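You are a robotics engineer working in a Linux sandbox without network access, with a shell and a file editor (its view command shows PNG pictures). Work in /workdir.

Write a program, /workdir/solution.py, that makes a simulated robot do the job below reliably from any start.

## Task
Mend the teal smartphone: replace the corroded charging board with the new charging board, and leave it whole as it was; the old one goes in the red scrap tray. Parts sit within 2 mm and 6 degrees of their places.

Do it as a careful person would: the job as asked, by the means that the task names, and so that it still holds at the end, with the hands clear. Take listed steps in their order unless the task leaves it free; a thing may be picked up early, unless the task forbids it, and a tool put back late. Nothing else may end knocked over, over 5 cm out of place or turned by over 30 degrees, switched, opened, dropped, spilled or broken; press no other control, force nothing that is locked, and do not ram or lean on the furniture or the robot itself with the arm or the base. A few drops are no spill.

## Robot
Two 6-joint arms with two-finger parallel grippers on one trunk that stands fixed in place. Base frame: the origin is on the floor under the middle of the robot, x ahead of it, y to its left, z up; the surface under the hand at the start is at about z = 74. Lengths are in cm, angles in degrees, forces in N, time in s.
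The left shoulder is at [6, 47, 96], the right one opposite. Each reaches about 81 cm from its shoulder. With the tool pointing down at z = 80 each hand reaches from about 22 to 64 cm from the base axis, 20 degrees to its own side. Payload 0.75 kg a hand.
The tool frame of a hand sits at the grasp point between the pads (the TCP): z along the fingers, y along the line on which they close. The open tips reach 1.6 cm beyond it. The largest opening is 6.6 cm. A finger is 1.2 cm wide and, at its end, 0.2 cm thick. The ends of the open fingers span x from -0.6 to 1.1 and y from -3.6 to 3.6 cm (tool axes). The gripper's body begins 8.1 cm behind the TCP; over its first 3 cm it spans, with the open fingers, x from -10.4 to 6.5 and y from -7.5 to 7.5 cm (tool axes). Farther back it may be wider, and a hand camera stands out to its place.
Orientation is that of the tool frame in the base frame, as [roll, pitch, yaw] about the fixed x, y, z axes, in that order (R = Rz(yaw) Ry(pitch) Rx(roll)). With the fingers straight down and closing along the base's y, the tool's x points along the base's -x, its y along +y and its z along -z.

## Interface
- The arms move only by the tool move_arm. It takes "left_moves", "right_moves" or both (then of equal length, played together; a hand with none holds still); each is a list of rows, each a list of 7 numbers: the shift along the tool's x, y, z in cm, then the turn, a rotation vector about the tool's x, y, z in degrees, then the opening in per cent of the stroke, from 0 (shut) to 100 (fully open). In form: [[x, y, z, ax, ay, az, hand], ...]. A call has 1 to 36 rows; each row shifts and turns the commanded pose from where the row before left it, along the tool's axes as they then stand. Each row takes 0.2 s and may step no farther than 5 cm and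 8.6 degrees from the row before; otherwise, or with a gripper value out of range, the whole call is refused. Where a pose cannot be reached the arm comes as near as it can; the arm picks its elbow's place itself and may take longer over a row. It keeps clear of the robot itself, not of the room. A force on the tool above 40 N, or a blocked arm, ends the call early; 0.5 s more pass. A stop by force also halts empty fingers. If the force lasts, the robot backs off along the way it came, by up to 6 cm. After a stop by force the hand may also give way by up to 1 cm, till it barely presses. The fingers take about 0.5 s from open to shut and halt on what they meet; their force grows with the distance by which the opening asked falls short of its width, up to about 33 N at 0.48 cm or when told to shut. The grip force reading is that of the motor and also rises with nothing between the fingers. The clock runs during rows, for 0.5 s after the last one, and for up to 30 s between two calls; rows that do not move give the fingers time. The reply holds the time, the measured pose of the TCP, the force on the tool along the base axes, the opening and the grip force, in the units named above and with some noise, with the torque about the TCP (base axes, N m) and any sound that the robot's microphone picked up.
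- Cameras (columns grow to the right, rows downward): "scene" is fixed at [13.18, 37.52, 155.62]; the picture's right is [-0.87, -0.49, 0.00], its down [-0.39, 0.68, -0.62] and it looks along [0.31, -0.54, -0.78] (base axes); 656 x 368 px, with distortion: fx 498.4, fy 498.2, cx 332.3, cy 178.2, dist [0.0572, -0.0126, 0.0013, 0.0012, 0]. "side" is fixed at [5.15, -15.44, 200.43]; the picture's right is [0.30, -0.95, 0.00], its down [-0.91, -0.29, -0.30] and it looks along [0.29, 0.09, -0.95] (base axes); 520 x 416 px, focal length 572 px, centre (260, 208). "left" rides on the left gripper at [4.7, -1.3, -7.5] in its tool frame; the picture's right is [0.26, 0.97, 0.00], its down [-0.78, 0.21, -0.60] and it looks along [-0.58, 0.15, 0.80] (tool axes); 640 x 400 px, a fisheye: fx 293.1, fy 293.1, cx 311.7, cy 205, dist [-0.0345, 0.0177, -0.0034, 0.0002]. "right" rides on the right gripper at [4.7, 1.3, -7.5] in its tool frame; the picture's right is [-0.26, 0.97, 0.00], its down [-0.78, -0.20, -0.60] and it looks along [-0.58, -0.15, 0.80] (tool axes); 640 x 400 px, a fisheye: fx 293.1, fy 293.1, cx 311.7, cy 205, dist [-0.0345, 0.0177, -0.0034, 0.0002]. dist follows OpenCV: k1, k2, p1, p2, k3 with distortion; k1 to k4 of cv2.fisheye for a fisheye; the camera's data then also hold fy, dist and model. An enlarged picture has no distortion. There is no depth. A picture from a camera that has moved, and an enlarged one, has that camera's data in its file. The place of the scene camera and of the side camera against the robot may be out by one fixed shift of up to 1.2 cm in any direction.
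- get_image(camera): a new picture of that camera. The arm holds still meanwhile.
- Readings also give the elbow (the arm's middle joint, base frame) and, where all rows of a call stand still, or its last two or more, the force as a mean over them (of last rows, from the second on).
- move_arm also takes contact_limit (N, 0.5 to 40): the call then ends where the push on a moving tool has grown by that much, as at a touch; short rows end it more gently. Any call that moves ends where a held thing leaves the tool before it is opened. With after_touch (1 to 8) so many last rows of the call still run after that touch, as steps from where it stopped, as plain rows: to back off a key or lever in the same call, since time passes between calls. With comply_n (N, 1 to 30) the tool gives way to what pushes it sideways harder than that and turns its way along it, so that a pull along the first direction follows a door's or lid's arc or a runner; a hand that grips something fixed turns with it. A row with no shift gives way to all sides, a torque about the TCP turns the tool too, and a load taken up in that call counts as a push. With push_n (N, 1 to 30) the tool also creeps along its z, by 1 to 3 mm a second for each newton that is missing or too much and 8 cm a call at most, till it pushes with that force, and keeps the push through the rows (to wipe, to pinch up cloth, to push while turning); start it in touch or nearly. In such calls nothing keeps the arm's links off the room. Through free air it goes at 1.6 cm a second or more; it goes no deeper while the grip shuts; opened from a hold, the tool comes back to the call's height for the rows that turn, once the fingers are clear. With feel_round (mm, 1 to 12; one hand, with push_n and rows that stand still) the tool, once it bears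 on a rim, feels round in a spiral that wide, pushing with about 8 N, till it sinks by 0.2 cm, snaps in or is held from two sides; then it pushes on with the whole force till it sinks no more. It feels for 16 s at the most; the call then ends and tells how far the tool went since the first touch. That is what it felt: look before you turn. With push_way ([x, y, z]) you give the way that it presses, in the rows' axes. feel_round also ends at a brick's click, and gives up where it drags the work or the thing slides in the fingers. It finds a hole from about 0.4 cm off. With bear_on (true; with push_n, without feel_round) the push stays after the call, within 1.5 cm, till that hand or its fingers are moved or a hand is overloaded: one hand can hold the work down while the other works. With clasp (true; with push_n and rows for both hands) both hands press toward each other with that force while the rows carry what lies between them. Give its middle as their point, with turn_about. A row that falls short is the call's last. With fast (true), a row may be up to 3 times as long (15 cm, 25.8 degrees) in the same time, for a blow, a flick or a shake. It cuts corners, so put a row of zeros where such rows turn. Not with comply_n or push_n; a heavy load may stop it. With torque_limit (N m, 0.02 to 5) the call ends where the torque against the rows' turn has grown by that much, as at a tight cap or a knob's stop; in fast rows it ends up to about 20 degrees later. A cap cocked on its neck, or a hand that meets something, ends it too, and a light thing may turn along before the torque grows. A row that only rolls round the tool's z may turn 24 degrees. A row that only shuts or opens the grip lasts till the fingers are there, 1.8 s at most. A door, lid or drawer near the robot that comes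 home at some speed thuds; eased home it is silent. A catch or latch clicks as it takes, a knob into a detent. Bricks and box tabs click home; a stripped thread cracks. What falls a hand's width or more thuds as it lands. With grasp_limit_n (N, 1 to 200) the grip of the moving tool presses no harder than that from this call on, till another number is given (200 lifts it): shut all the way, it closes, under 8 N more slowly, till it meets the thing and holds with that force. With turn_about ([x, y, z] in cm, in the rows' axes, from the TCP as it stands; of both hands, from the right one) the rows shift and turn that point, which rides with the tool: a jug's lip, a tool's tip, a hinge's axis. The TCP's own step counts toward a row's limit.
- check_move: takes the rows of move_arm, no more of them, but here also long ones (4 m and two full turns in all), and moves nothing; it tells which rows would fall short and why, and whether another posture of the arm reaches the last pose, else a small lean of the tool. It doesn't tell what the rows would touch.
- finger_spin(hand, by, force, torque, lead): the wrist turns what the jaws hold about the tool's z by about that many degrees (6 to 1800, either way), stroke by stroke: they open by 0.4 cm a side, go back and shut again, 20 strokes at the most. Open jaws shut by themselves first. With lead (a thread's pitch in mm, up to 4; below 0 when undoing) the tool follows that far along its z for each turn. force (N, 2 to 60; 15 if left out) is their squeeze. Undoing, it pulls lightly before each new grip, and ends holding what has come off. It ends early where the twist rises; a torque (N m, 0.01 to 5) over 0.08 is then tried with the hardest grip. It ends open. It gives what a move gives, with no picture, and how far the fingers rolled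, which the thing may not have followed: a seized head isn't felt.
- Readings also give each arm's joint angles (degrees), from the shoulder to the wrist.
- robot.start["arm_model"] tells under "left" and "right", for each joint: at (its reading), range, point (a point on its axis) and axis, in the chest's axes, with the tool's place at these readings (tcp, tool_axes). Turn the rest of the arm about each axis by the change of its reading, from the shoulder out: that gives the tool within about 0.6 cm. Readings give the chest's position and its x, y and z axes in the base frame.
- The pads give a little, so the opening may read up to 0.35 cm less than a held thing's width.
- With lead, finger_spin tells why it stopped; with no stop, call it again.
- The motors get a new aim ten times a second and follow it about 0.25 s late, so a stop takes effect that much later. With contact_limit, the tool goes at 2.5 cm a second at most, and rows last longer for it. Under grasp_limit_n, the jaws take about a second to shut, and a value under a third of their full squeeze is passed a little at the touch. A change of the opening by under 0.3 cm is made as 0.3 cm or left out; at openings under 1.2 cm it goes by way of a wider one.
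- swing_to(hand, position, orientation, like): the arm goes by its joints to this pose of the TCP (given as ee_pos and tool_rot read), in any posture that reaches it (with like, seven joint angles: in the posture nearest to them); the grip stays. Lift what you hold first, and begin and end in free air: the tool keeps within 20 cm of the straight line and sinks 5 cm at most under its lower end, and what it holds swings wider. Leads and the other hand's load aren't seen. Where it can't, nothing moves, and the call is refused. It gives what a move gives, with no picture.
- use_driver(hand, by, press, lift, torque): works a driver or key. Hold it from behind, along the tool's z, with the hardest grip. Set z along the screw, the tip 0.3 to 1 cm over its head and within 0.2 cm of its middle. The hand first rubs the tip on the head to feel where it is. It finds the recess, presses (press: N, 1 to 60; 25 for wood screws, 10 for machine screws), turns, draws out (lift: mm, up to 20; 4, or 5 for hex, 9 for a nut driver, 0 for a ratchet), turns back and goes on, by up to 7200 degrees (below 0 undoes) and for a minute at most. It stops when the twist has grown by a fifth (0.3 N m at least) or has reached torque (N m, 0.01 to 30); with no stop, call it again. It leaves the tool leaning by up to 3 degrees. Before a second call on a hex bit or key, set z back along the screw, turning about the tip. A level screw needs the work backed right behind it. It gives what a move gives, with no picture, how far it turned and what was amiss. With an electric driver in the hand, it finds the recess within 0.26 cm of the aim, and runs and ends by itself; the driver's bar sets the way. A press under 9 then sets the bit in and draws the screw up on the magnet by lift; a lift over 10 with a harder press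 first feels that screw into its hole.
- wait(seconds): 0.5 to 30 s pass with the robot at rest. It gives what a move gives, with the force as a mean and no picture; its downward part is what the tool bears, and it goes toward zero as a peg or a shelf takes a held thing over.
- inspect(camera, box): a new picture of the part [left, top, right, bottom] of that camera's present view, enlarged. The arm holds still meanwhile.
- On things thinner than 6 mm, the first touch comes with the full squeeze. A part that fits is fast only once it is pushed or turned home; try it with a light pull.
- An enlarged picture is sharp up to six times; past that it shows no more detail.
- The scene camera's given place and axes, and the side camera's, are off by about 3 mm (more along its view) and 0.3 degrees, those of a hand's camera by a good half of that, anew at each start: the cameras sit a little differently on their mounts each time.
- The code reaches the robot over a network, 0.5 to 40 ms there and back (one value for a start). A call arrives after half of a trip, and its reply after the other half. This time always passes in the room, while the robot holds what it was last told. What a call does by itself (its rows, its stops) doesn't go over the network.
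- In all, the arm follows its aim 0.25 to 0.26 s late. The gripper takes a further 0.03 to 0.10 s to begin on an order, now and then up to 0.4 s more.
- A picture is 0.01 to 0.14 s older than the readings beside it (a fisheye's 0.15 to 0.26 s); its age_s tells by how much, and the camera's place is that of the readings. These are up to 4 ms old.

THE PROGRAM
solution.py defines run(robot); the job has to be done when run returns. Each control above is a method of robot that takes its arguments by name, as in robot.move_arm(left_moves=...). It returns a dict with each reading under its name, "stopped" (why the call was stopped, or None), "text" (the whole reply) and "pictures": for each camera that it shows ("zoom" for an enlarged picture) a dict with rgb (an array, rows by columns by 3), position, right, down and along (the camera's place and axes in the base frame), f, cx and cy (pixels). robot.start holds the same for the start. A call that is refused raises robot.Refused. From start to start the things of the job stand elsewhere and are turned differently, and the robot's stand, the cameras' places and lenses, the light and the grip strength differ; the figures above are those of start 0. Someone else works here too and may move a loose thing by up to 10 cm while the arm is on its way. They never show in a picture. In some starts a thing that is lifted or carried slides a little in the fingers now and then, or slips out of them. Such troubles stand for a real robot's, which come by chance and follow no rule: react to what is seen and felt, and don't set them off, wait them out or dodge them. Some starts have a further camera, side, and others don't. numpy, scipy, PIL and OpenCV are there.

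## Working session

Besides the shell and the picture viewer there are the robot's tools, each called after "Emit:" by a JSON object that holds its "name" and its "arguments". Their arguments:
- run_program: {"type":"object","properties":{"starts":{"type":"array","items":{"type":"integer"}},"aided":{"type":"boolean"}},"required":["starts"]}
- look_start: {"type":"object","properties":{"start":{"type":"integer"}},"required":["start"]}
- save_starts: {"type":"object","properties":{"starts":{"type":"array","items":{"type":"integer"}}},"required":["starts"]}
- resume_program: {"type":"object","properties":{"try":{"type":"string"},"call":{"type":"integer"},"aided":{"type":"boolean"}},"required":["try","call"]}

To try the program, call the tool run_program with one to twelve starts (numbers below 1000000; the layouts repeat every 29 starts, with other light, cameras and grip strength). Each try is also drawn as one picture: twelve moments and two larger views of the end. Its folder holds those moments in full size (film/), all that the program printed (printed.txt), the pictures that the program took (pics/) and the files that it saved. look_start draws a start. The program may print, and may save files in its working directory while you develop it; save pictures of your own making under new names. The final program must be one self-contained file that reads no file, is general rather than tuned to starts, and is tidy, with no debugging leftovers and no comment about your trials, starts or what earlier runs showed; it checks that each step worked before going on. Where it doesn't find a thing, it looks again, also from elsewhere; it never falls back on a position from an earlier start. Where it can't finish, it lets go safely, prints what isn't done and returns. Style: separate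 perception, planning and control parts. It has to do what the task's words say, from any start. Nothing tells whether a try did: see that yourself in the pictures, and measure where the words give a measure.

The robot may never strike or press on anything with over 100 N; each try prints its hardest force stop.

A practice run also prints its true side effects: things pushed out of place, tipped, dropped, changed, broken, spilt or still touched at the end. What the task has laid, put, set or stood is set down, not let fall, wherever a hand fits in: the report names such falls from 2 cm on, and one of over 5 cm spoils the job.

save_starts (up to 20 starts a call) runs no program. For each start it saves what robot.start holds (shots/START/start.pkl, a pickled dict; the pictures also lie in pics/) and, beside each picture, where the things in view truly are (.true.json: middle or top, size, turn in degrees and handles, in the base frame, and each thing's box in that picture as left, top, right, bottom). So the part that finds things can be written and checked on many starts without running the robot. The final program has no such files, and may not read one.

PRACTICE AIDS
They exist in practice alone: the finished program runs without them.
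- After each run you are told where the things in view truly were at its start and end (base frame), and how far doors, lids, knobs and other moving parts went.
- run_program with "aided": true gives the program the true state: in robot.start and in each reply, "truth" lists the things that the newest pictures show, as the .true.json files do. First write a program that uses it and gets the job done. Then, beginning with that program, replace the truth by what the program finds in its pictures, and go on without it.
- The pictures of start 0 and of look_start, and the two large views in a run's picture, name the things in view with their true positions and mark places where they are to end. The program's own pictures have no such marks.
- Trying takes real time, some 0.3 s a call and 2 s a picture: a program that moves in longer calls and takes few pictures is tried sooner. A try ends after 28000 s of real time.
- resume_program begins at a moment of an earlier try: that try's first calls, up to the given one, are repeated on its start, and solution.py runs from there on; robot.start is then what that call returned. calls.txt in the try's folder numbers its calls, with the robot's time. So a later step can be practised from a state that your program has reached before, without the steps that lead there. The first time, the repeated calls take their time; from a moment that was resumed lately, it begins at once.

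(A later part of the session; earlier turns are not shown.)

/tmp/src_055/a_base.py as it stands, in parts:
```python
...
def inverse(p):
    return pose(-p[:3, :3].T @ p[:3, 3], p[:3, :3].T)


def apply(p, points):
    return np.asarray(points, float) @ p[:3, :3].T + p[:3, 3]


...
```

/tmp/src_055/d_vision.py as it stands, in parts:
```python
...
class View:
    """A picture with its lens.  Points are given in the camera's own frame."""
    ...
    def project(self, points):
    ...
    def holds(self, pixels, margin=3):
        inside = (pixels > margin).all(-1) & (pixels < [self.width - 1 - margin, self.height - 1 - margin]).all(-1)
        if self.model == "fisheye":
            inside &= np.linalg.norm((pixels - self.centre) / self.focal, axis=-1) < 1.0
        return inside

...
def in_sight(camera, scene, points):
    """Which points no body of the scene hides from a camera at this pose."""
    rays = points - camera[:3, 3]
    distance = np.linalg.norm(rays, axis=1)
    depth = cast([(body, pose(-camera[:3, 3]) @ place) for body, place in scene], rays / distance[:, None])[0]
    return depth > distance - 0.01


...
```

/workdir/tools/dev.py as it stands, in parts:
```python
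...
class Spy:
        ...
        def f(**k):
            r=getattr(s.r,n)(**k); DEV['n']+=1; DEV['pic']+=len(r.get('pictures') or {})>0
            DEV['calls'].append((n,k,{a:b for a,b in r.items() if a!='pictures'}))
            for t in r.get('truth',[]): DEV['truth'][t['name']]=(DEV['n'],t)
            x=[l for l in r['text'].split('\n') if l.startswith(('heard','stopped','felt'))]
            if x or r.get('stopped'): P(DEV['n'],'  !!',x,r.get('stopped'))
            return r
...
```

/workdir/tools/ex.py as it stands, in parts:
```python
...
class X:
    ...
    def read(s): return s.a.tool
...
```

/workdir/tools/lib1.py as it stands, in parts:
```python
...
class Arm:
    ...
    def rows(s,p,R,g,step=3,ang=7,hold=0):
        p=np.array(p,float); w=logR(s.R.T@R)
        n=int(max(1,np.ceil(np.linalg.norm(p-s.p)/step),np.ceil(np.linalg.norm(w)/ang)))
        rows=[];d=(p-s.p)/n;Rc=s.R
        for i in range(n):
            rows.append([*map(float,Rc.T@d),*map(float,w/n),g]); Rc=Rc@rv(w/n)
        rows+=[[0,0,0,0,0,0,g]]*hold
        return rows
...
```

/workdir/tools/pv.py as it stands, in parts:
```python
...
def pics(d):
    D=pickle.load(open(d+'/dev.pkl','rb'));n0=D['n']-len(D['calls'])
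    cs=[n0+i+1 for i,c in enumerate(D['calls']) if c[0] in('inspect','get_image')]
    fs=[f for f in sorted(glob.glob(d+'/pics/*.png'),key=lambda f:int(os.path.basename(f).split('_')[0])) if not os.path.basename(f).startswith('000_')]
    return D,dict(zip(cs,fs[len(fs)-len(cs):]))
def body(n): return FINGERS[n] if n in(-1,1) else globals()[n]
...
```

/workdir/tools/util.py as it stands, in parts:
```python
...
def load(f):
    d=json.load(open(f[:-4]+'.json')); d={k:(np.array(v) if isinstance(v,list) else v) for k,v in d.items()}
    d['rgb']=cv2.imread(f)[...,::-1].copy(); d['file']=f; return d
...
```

```bash
cd /workdir; python3 tools/drops.py 053 | grep -i "guard\|loudsp"; cat tools/cases.py; cat tools/ev2.sh; cat tools/why.py | head -40; ls tools
```

```text
start2047 200 connector guard [-0.8  5.5 -0.6] {'tilt': 90} ttt
start2047 389 loudspeaker [-11.4  13.5  -1. ] {'tilt': 0} 
start2048 158 connector guard [ 0.6  5.8 -0.4] {'tilt': 90} ttt
start2048 371 loudspeaker [-3.1  5.9 -1. ] {'tilt': 0} 
start2049 215 connector guard [ -9.6 -13.3  -1.2] {'tilt': 0} ttt
start2049 281 loudspeaker [-7.6  1.   0.6] {'tilt': 23} 
start2050 184 connector guard [-6.2 -3.4  0.5] {'tilt': 14} 
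start2050 251 loudspeaker [-7.3  3.5  0.7] {'tilt': 90} 
start2051 210 connector guard [-17.6   0.4  -1.2] {'tilt': 0} 
start2051 239 loudspeaker [-14.8   5.7  -1.1] {'tilt': 180} 
start2052 186 connector guard [ 0.6 -5.1 -0.5] {'tilt': 54} ttt
start2052 368 loudspeaker [-4.8 -6.2 -1. ] {'tilt': 0} 
start2053 364 connector guard [-9.3  4.7 -1.2] {'tilt': 180} tt
start2053 510 loudspeaker [-10.7   0.3  -0.5] {'tilt': 180} ttt
start2054 161 connector guard [-3.8 13.3 -0.8] {'tilt': 0} tt
start2054 229 loudspeaker [-13.9  -4.6  -0.2] {'tilt': 0} 
"""cases.py : collects, for each drop, the first search views that hold the part -> /tmp/cases.pkl"""
import sys;args=sys.argv[1:];sys.argv=sys.argv[:1]
exec(open('/workdir/tools/pv.py').read())
import re
TN={'battery':'white battery','loudspeaker':'square loudspeaker','charging coil':'charging coil','link cable':'amber link cable','connector guard':'connector guard','corroded board':'corroded charging board','new board':'new charging board','back cover':'teal back cover'}
out=[]
for d in sorted(sum((glob.glob('/workdir/runs/'+a) for a in args),[])):
    if not os.path.exists(d+'/dev.pkl'): continue
    txt=open(d+'/out.txt').read()
    ms=list(re.finditer(r'^(\d+) TROUBLE (?:INJECTED slip of the (.*)|.*left the tool.*)$',txt,re.M))
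    if not ms: continue
    D,F=pics(d);n0=D['n']-len(D['calls'])
    for m in ms:
        n=int(m[1]);c=min((k for k in F if k>n and D['calls'][k-n0-1][0]=='get_image'),default=None)
        first=lambda c:next((f for f in D['fits'] if f['call']==c and f['twist']==6),None)
        f=first(c)
        if f is None: continue
        part=next(t for t in Bench().things if t.body is body(f['movers'][0][0]))
        if part.name not in TN: continue
        T=[t for i,(_,_,r) in enumerate(D['calls']) if n0+i+1<=c+6 for t in r.get('truth',[]) if t['name']==TN[part.name]][-1]
        tc=np.array(T['centre'])-D['origin'];close=[]
        for k in sorted(k for k in F if c<k<c+9):
            g=first(k)
            if D['calls'][k-n0-1][0]=='inspect' and g and g['movers'][0][0]==f['movers'][0][0]:
                sp=apply(g['movers'][0][1],part.body.middle)
                if np.linalg.norm((sp-tc)[:2])<1.8: close.append((F[k],g['pose'],g['movers'][0][1]))
        out.append(dict(run=d[-13:],call=n,part=part.name,centre=tc,yaw=T['yaw']+90,tilt=T['tilt'],wide=(F[c],f['pose']),close=close,others=f['others'],vague=f['vague']))
pickle.dump(out,open('/tmp/cases.pkl','wb'));print(len(out),sum(bool(c['close']) for c in out))
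#!/bin/bash
# ev2.sh OUT [filters]
o=$1; shift; export OMP_NUM_THREADS=1 OPENBLAS_NUM_THREADS=1
python3 /workdir/tools/evs.py 0/2 "$@" > /tmp/ev_a.txt 2>&1 & python3 /workdir/tools/evs.py 1/2 "$@" > /tmp/ev_b.txt 2>&1; wait
sort /tmp/ev_a.txt /tmp/ev_b.txt > /tmp/ev_$o.txt
echo "cases $(wc -l < /tmp/ev_$o.txt) ok $(grep -c ' ok$' /tmp/ev_$o.txt) bad $(grep -c 'BAD$' /tmp/ev_$o.txt)"
import sys;keys=sys.argv[1:];sys.argv=sys.argv[:1]
exec(open('/workdir/tools/evs.py').read())
ims=[]
for key in keys:
    c=next(c for c in pickle.load(open(os.environ.get('CS','/tmp/cases.pkl'),'rb')) if key in f"{c['run']}:{c['call']}")
    B,part,h=setup(c);B.review(h,V(*c['wide']));v=V(*c['close'][0][:2]);place=c['close'][0][2]
    s,p=B.close_up(h,v,part,place) if hasattr(B,'close_up') else best_of(B.rate(h,v,part,g) for g in [place,*B.guesses(v,part,apply(place,part.body.middle)[:2],1.5)])
    ot,vg=B.surroundings(h,[part]);r=fit(v,[(part.body,p)],ot,vg,p,[.01]*6,0.1)
    print(key,round(s,2),'like',round(likeness(v,part.body,p,ot,vg),2),'sup',round(r.support,2),r.count,'doubt',round(B.doubt(v,part,p,ot+vg),2),err(c,part,p))
    a=cv2.resize(drawn(v,[(part.body,p)],ot,vg,np.eye(4)),(400,400))
    u=np.stack(np.meshgrid(np.linspace(0,v.width,400),np.linspace(0,v.height,400)),-1).reshape(-1,2);cam=inverse(v.pose)
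    b=cast([(x,cam@q) for x,q in [(part.body,p)]+ot+vg],v.rays(u))[1].reshape(400,400,3)[...,::-1]
    ims.append(np.concatenate([a,(255*(b/255.)**(1/1.3)).astype(np.uint8)],0))
cv2.imwrite('/workdir/view/a.png',np.concatenate(ims,1))
cand.py
cases.py
closes.py
dev.py
drops.py
dv.py
ev2.sh
evs.py
ex.py
final.sh
hook_edge.py
hook_jam.py
inside.py
lg.sh
lib0.py
lib1.py
lk.py
mk.sh
mont.py
names.py
ok.py
ov.py
plans.py
plot.py
pv.py
sm.sh
srch.py
sub.py
util.py
why.py
wt.py
```

```bash
cd /workdir; cat tools/evs.py; cat > tools/tumb.py <<'E'
"""tumb.py GLOB.. : all search views that hold a tumbled guard or speaker -> /tmp/tumb.pkl"""
import sys;args=sys.argv[1:];sys.argv=sys.argv[:1]
exec(open('/workdir/tools/pv.py').read())
out=[]
for d in sorted(sum((glob.glob('/workdir/runs/'+a) for a in args),[])):
    if not os.path.exists(d+'/dev.pkl'): continue
    D,F=pics(d);n0=D['n']-len(D['calls']);T={}
    for i,(kind,_,r) in enumerate(D['calls']):
        c=n0+i+1
        for t in r.get('truth',[]): T[t['name']]=t
        for name,key in(('connector guard','GUARD'),('square loudspeaker','SPEAKER')):
            t=T.get(name);f=next((f for f in D['fits'] if f['call']==c and f['movers'][0][0].startswith(key)),None)
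            if t and t['tilt']>38 and c in F and f:
                v=View(load(F[c]));tc=np.array(t['centre'])-D['origin'];p=apply(inverse(f['pose']),tc)
                sc=[(body(n),q) for n,q in f['vague'] if n!='?']
                if p[2]>0 and v.holds(v.project(p),15) and in_sight(f['pose'],sc,tc[None])[0]:
                    out.append(dict(run=d[-13:],call=c,part=name.replace('square ',''),kind=kind,file=F[c],pose=f['pose'],centre=tc,yaw=t['yaw']+90,tilt=t['tilt'],others=f['others'],vague=f['vague'],dist=np.linalg.norm(p)))
pickle.dump(out,open('/tmp/tumb.pkl','wb'))
import collections;print(collections.Counter((c['run'],c['part'],c['tilt'],c['kind']) for c in out))
E
python3 tools/tumb.py 055_start2070 041_start2007 054_start2058 052_start2043 '053_*'
cat > tools/tv.py <<'E'
import sys;args=sys.argv[1:];sys.argv=sys.argv[:1]
exec(open('/workdir/tools/pv.py').read())
C=pickle.load(open('/tmp/tumb.pkl','rb'));rows={}
for c in C:
    if args and not any(a in c['run']+c['part'] for a in args): continue
    rows.setdefault((c['run'],c['part'],c['tilt']),[]).append(c)
ims=[]
for k,L in rows.items():
    L=sorted(L,key=lambda c:(c['kind']!='inspect',c['dist']));L=[c for c in L if c['kind']=='inspect'][:2]+[c for c in L if c['kind']!='inspect'][::2];row=[]
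    for c in L[:8]:
        v=View(load(c['file']));p=apply(inverse(c['pose']),c['centre']);u=v.project(p);h=int(v.focal[0]*2.6/c['dist'])
        im=cv2.resize(cv2.getRectSubPix(v.rgb[...,::-1].copy(),(2*h,2*h),tuple(map(float,u))),(180,180),interpolation=cv2.INTER_CUBIC)
        im=(255*(im/255.)**(1/1.3)).astype(np.uint8);cv2.putText(im,f"{c['run'][-4:]}:{c['call']} t{c['tilt']}",(2,12),0,0.45,(0,255,255));row.append(im)
    ims.append(np.concatenate(row+[row[0]*0]*(8-len(row)),1))
cv2.imwrite('/workdir/view/a.png',np.concatenate(ims,0))
E
python3 tools/tv.py
```

```text
"""evs.py K/N [filter] : replays the search on the collected cases"""
import sys;args=sys.argv[1:];sys.argv=sys.argv[:1]
exec(open('/workdir/tools/pv.py').read())
import time
log=lambda *a:None
if os.environ.get('X'): exec(open(os.environ['X']).read())
class H:
    def __init__(s,f): s.f=f
    def fingers(s): return s.f
def setup(c):
    B=Bench();part=next(t for t in B.things if t.name==c['part']);L=[(body(n),p) for n,p in c['others']+c['vague'] if n!='?']
    for t in B.things:
        t.place=next((p for b,p in L if b is t.body),None);t.seated=t.place is not None and t is not B.holder and np.abs(t.place[:3,3]).max()<0.15
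        t.lost=t.place is None and t in B.stack
    part.lost=True;return B,part,H([(b,p) for b,p in L if b in FINGERS.values()])
def V(f,p): v=View(load(f));v.pose=p;return v
def err(c,part,p): return apply(p,part.body.middle)-c['centre'],wrap(yaw_of(p)-c['yaw'],180),tilt_of(p)-c['tilt']
def good(c,part,p):
    e,y,t=err(c,part,p);return np.linalg.norm(e)<0.55 and abs(y)<8 and abs(t)<8
if __name__=='__main__' and args:
  k,n=map(int,args[0].split('/'));C=[c for c in pickle.load(open('/tmp/cases.pkl','rb')) if c['tilt']<40 and (len(args)<2 or any(a in f"{c['run']}:{c['call']} {c['part']}" for a in args[1:]))]
  for c in C[k::n]:
    B,part,h=setup(c);v=V(*c['wide']);t0=time.time();B.review(h,v)
    mid=np.array(v.pose[:2,3])+[6,0];rs=B.identify(h,v,part,B.guesses(v,part,mid,15))
    near=[np.linalg.norm(err(c,part,p)[0][:2])<1.2 for s,p in rs]
    out=f"{c['run'][:3]}_{c['run'][-4:]}:{c['call']:<4}{part.name[-7:]:8}t{c['tilt']:<3} wide {max([s for (s,p),o in zip(rs,near) if o],default=0):.2f} false {max([s for (s,p),o in zip(rs,near) if not o],default=0):.2f} {time.time()-t0:.0f}s"
    if c['close']:
        t0=time.time();v=V(*c['close'][0][:2]);place=next((p for (s,p),o in zip(rs,near) if o),c['close'][0][2])
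        s,p=B.close_up(h,v,part,place) if hasattr(B,'close_up') else best_of(B.rate(h,v,part,g) for g in [place,*B.guesses(v,part,apply(place,part.body.middle)[:2],1.5)])
        e,y,t=err(c,part,p);out+=f" | close {s:.2f} {e.round(1)+0} y{y:.0f} t{t:.0f} {time.time()-t0:.0f}s {'ok' if good(c,part,p) else 'BAD'}"
    print(out,flush=True)Traceback (most recent call last):
  File "/workdir/tools/tumb.py", line 12, in <module>
    t=T.get(name);f=next((f for f in D['fits'] if f['call']==c and f['movers'][0][0].startswith(key)),None)
                    ~~~~^^^^^^^^^^^^^^^^^^^^^^^^^^^^^^^^^^^^^^^^^^^^^^^^^^^^^^^^^^^^^^^^^^^^^^^^^^^^^^^^^^^
  File "/workdir/tools/tumb.py", line 12, in <genexpr>
    t=T.get(name);f=next((f for f in D['fits'] if f['call']==c and f['movers'][0][0].startswith(key)),None)
                                                                   ^^^^^^^^^^^^^^^^^^^^^^^^^^^^
AttributeError: 'int' object has no attribute 'startswith'
Traceback (most recent call last):
  File "/workdir/tools/tv.py", line 3, in <module>
    C=pickle.load(open('/tmp/tumb.pkl','rb'));rows={}
                  ~~~~^^^^^^^^^^^^^^^^^^^^^^
FileNotFoundError: [Errno 2] No such file or directory: '/tmp/tumb.pkl'
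```

View /workdir/view/a.png

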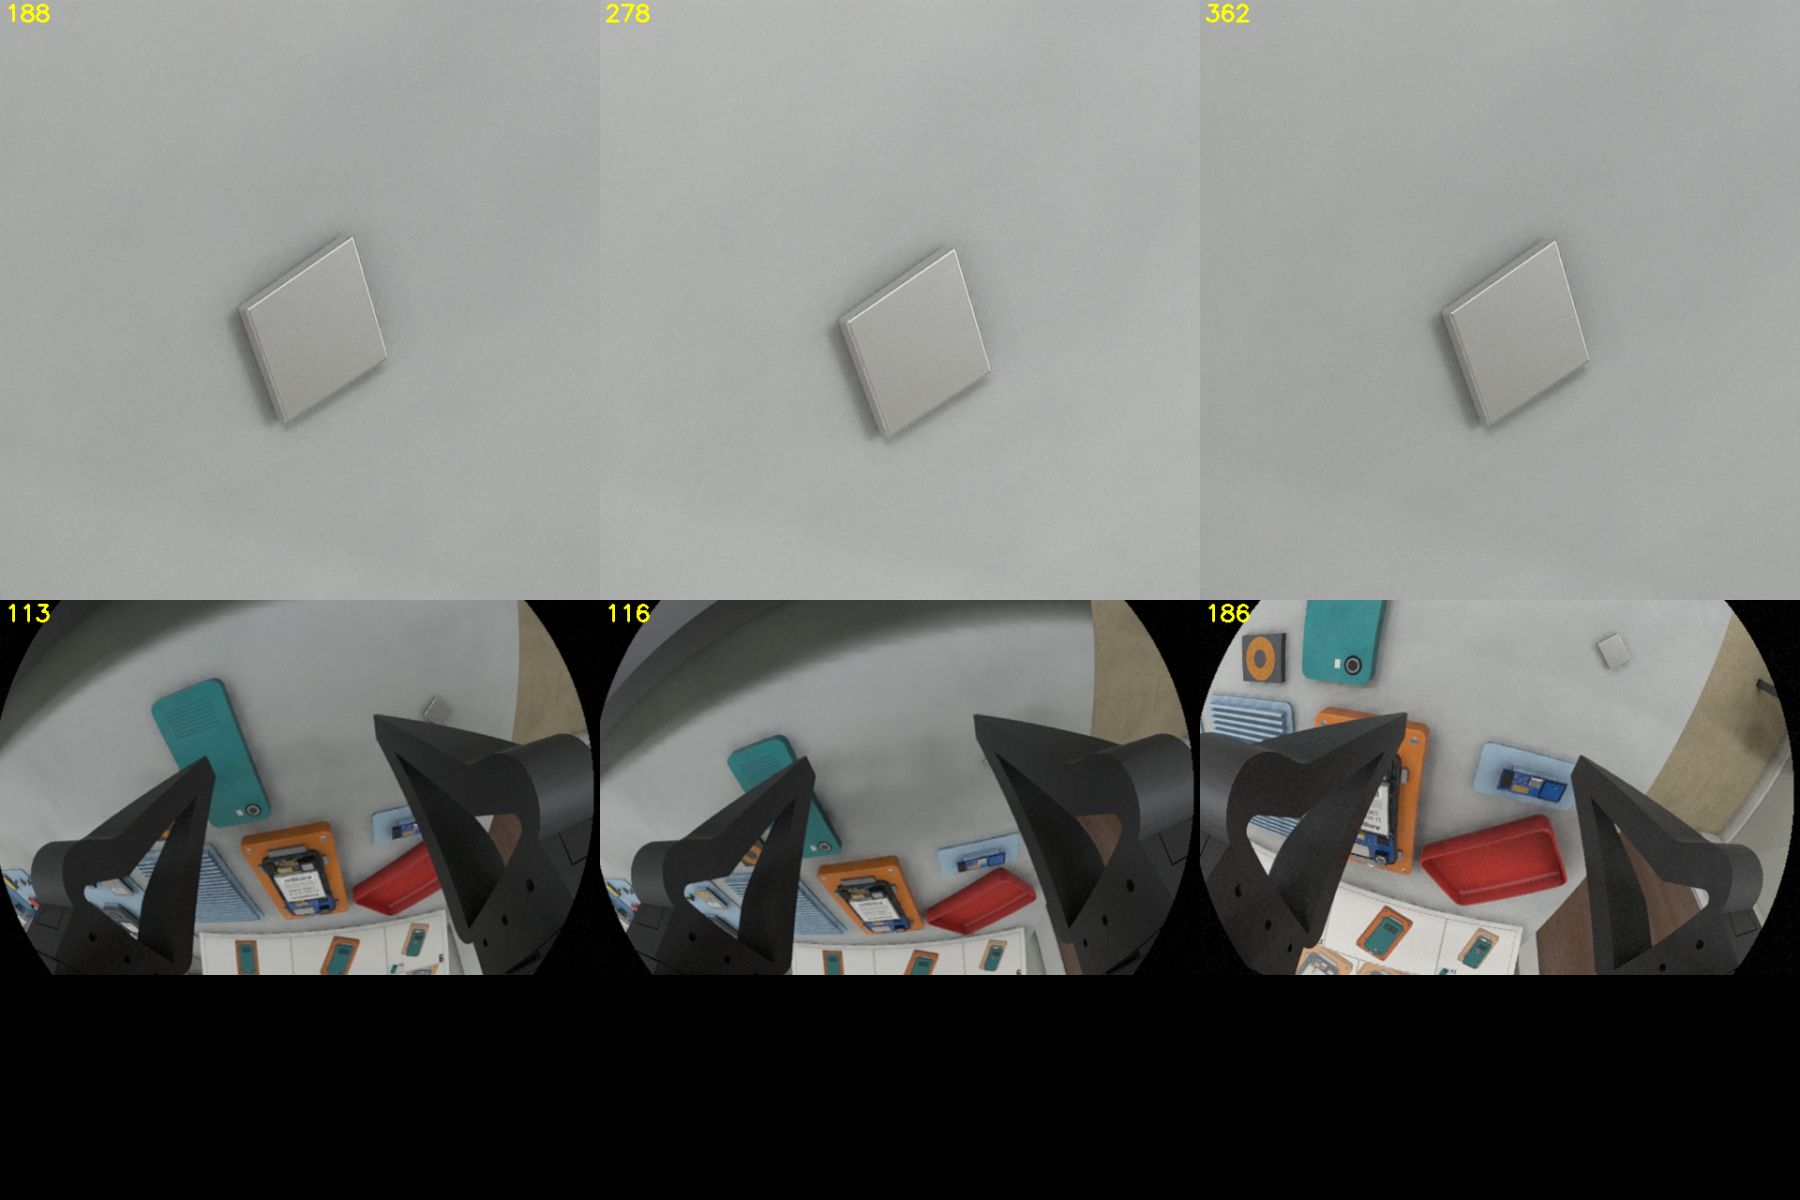

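```bash
cd /workdir; sed -i "s/f\['movers'\]\[0\]\[0\].startswith/str(f['movers'][0][0]).startswith/" tools/tumb.py; python3 tools/tumb.py 055_start2070 041_start2007 054_start2058 052_start2043 '053_*' | tr ')' '\n' | cut -c1-80 | tr '\n' ' ' | cut -c1-1500; python3 tools/tv.py && echo done
```

```text
Counter({('052_start2043', 'connector guard', 52, 'get_image' : 45, ('054_start2058', 'connector guard', 90, 'get_image' : 42, ('041_start2007', 'connector guard', 180, 'get_image' : 33, ('055_start2070', 'connector guard', 180, 'get_image' : 27, ('053_start2047', 'connector guard', 90, 'get_image' : 21, ('053_start2048', 'connector guard', 90, 'get_image' : 20, ('053_start2052', 'connector guard', 54, 'get_image' : 20, ('052_start2043', 'connector guard', 52, 'inspect' : 18, ('053_start2053', 'loudspeaker', 180, 'get_image' : 18, ('053_start2053', 'loudspeaker', 180, 'inspect' : 18, ('053_start2053', 'connector guard', 180, 'get_image' : 12, ('053_start2050', 'loudspeaker', 90, 'get_image' : 6, ('053_start2051', 'loudspeaker', 180, 'get_image' : 5, ('053_start2051', 'loudspeaker', 180, 'inspect' : 5, ('053_start2048', 'connector guard', 90, 'inspect' : 4, ('041_start2007', 'connector guard', 180, 'inspect' : 3, ('055_start2070', 'connector guard', 180, 'inspect' : 3, ('053_start2047', 'connector guard', 90, 'inspect' : 2, ('053_start2050', 'loudspeaker', 90, 'inspect' : 2, ('053_start2053', 'connector guard', 180, 'inspect' : 2}  
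done
```

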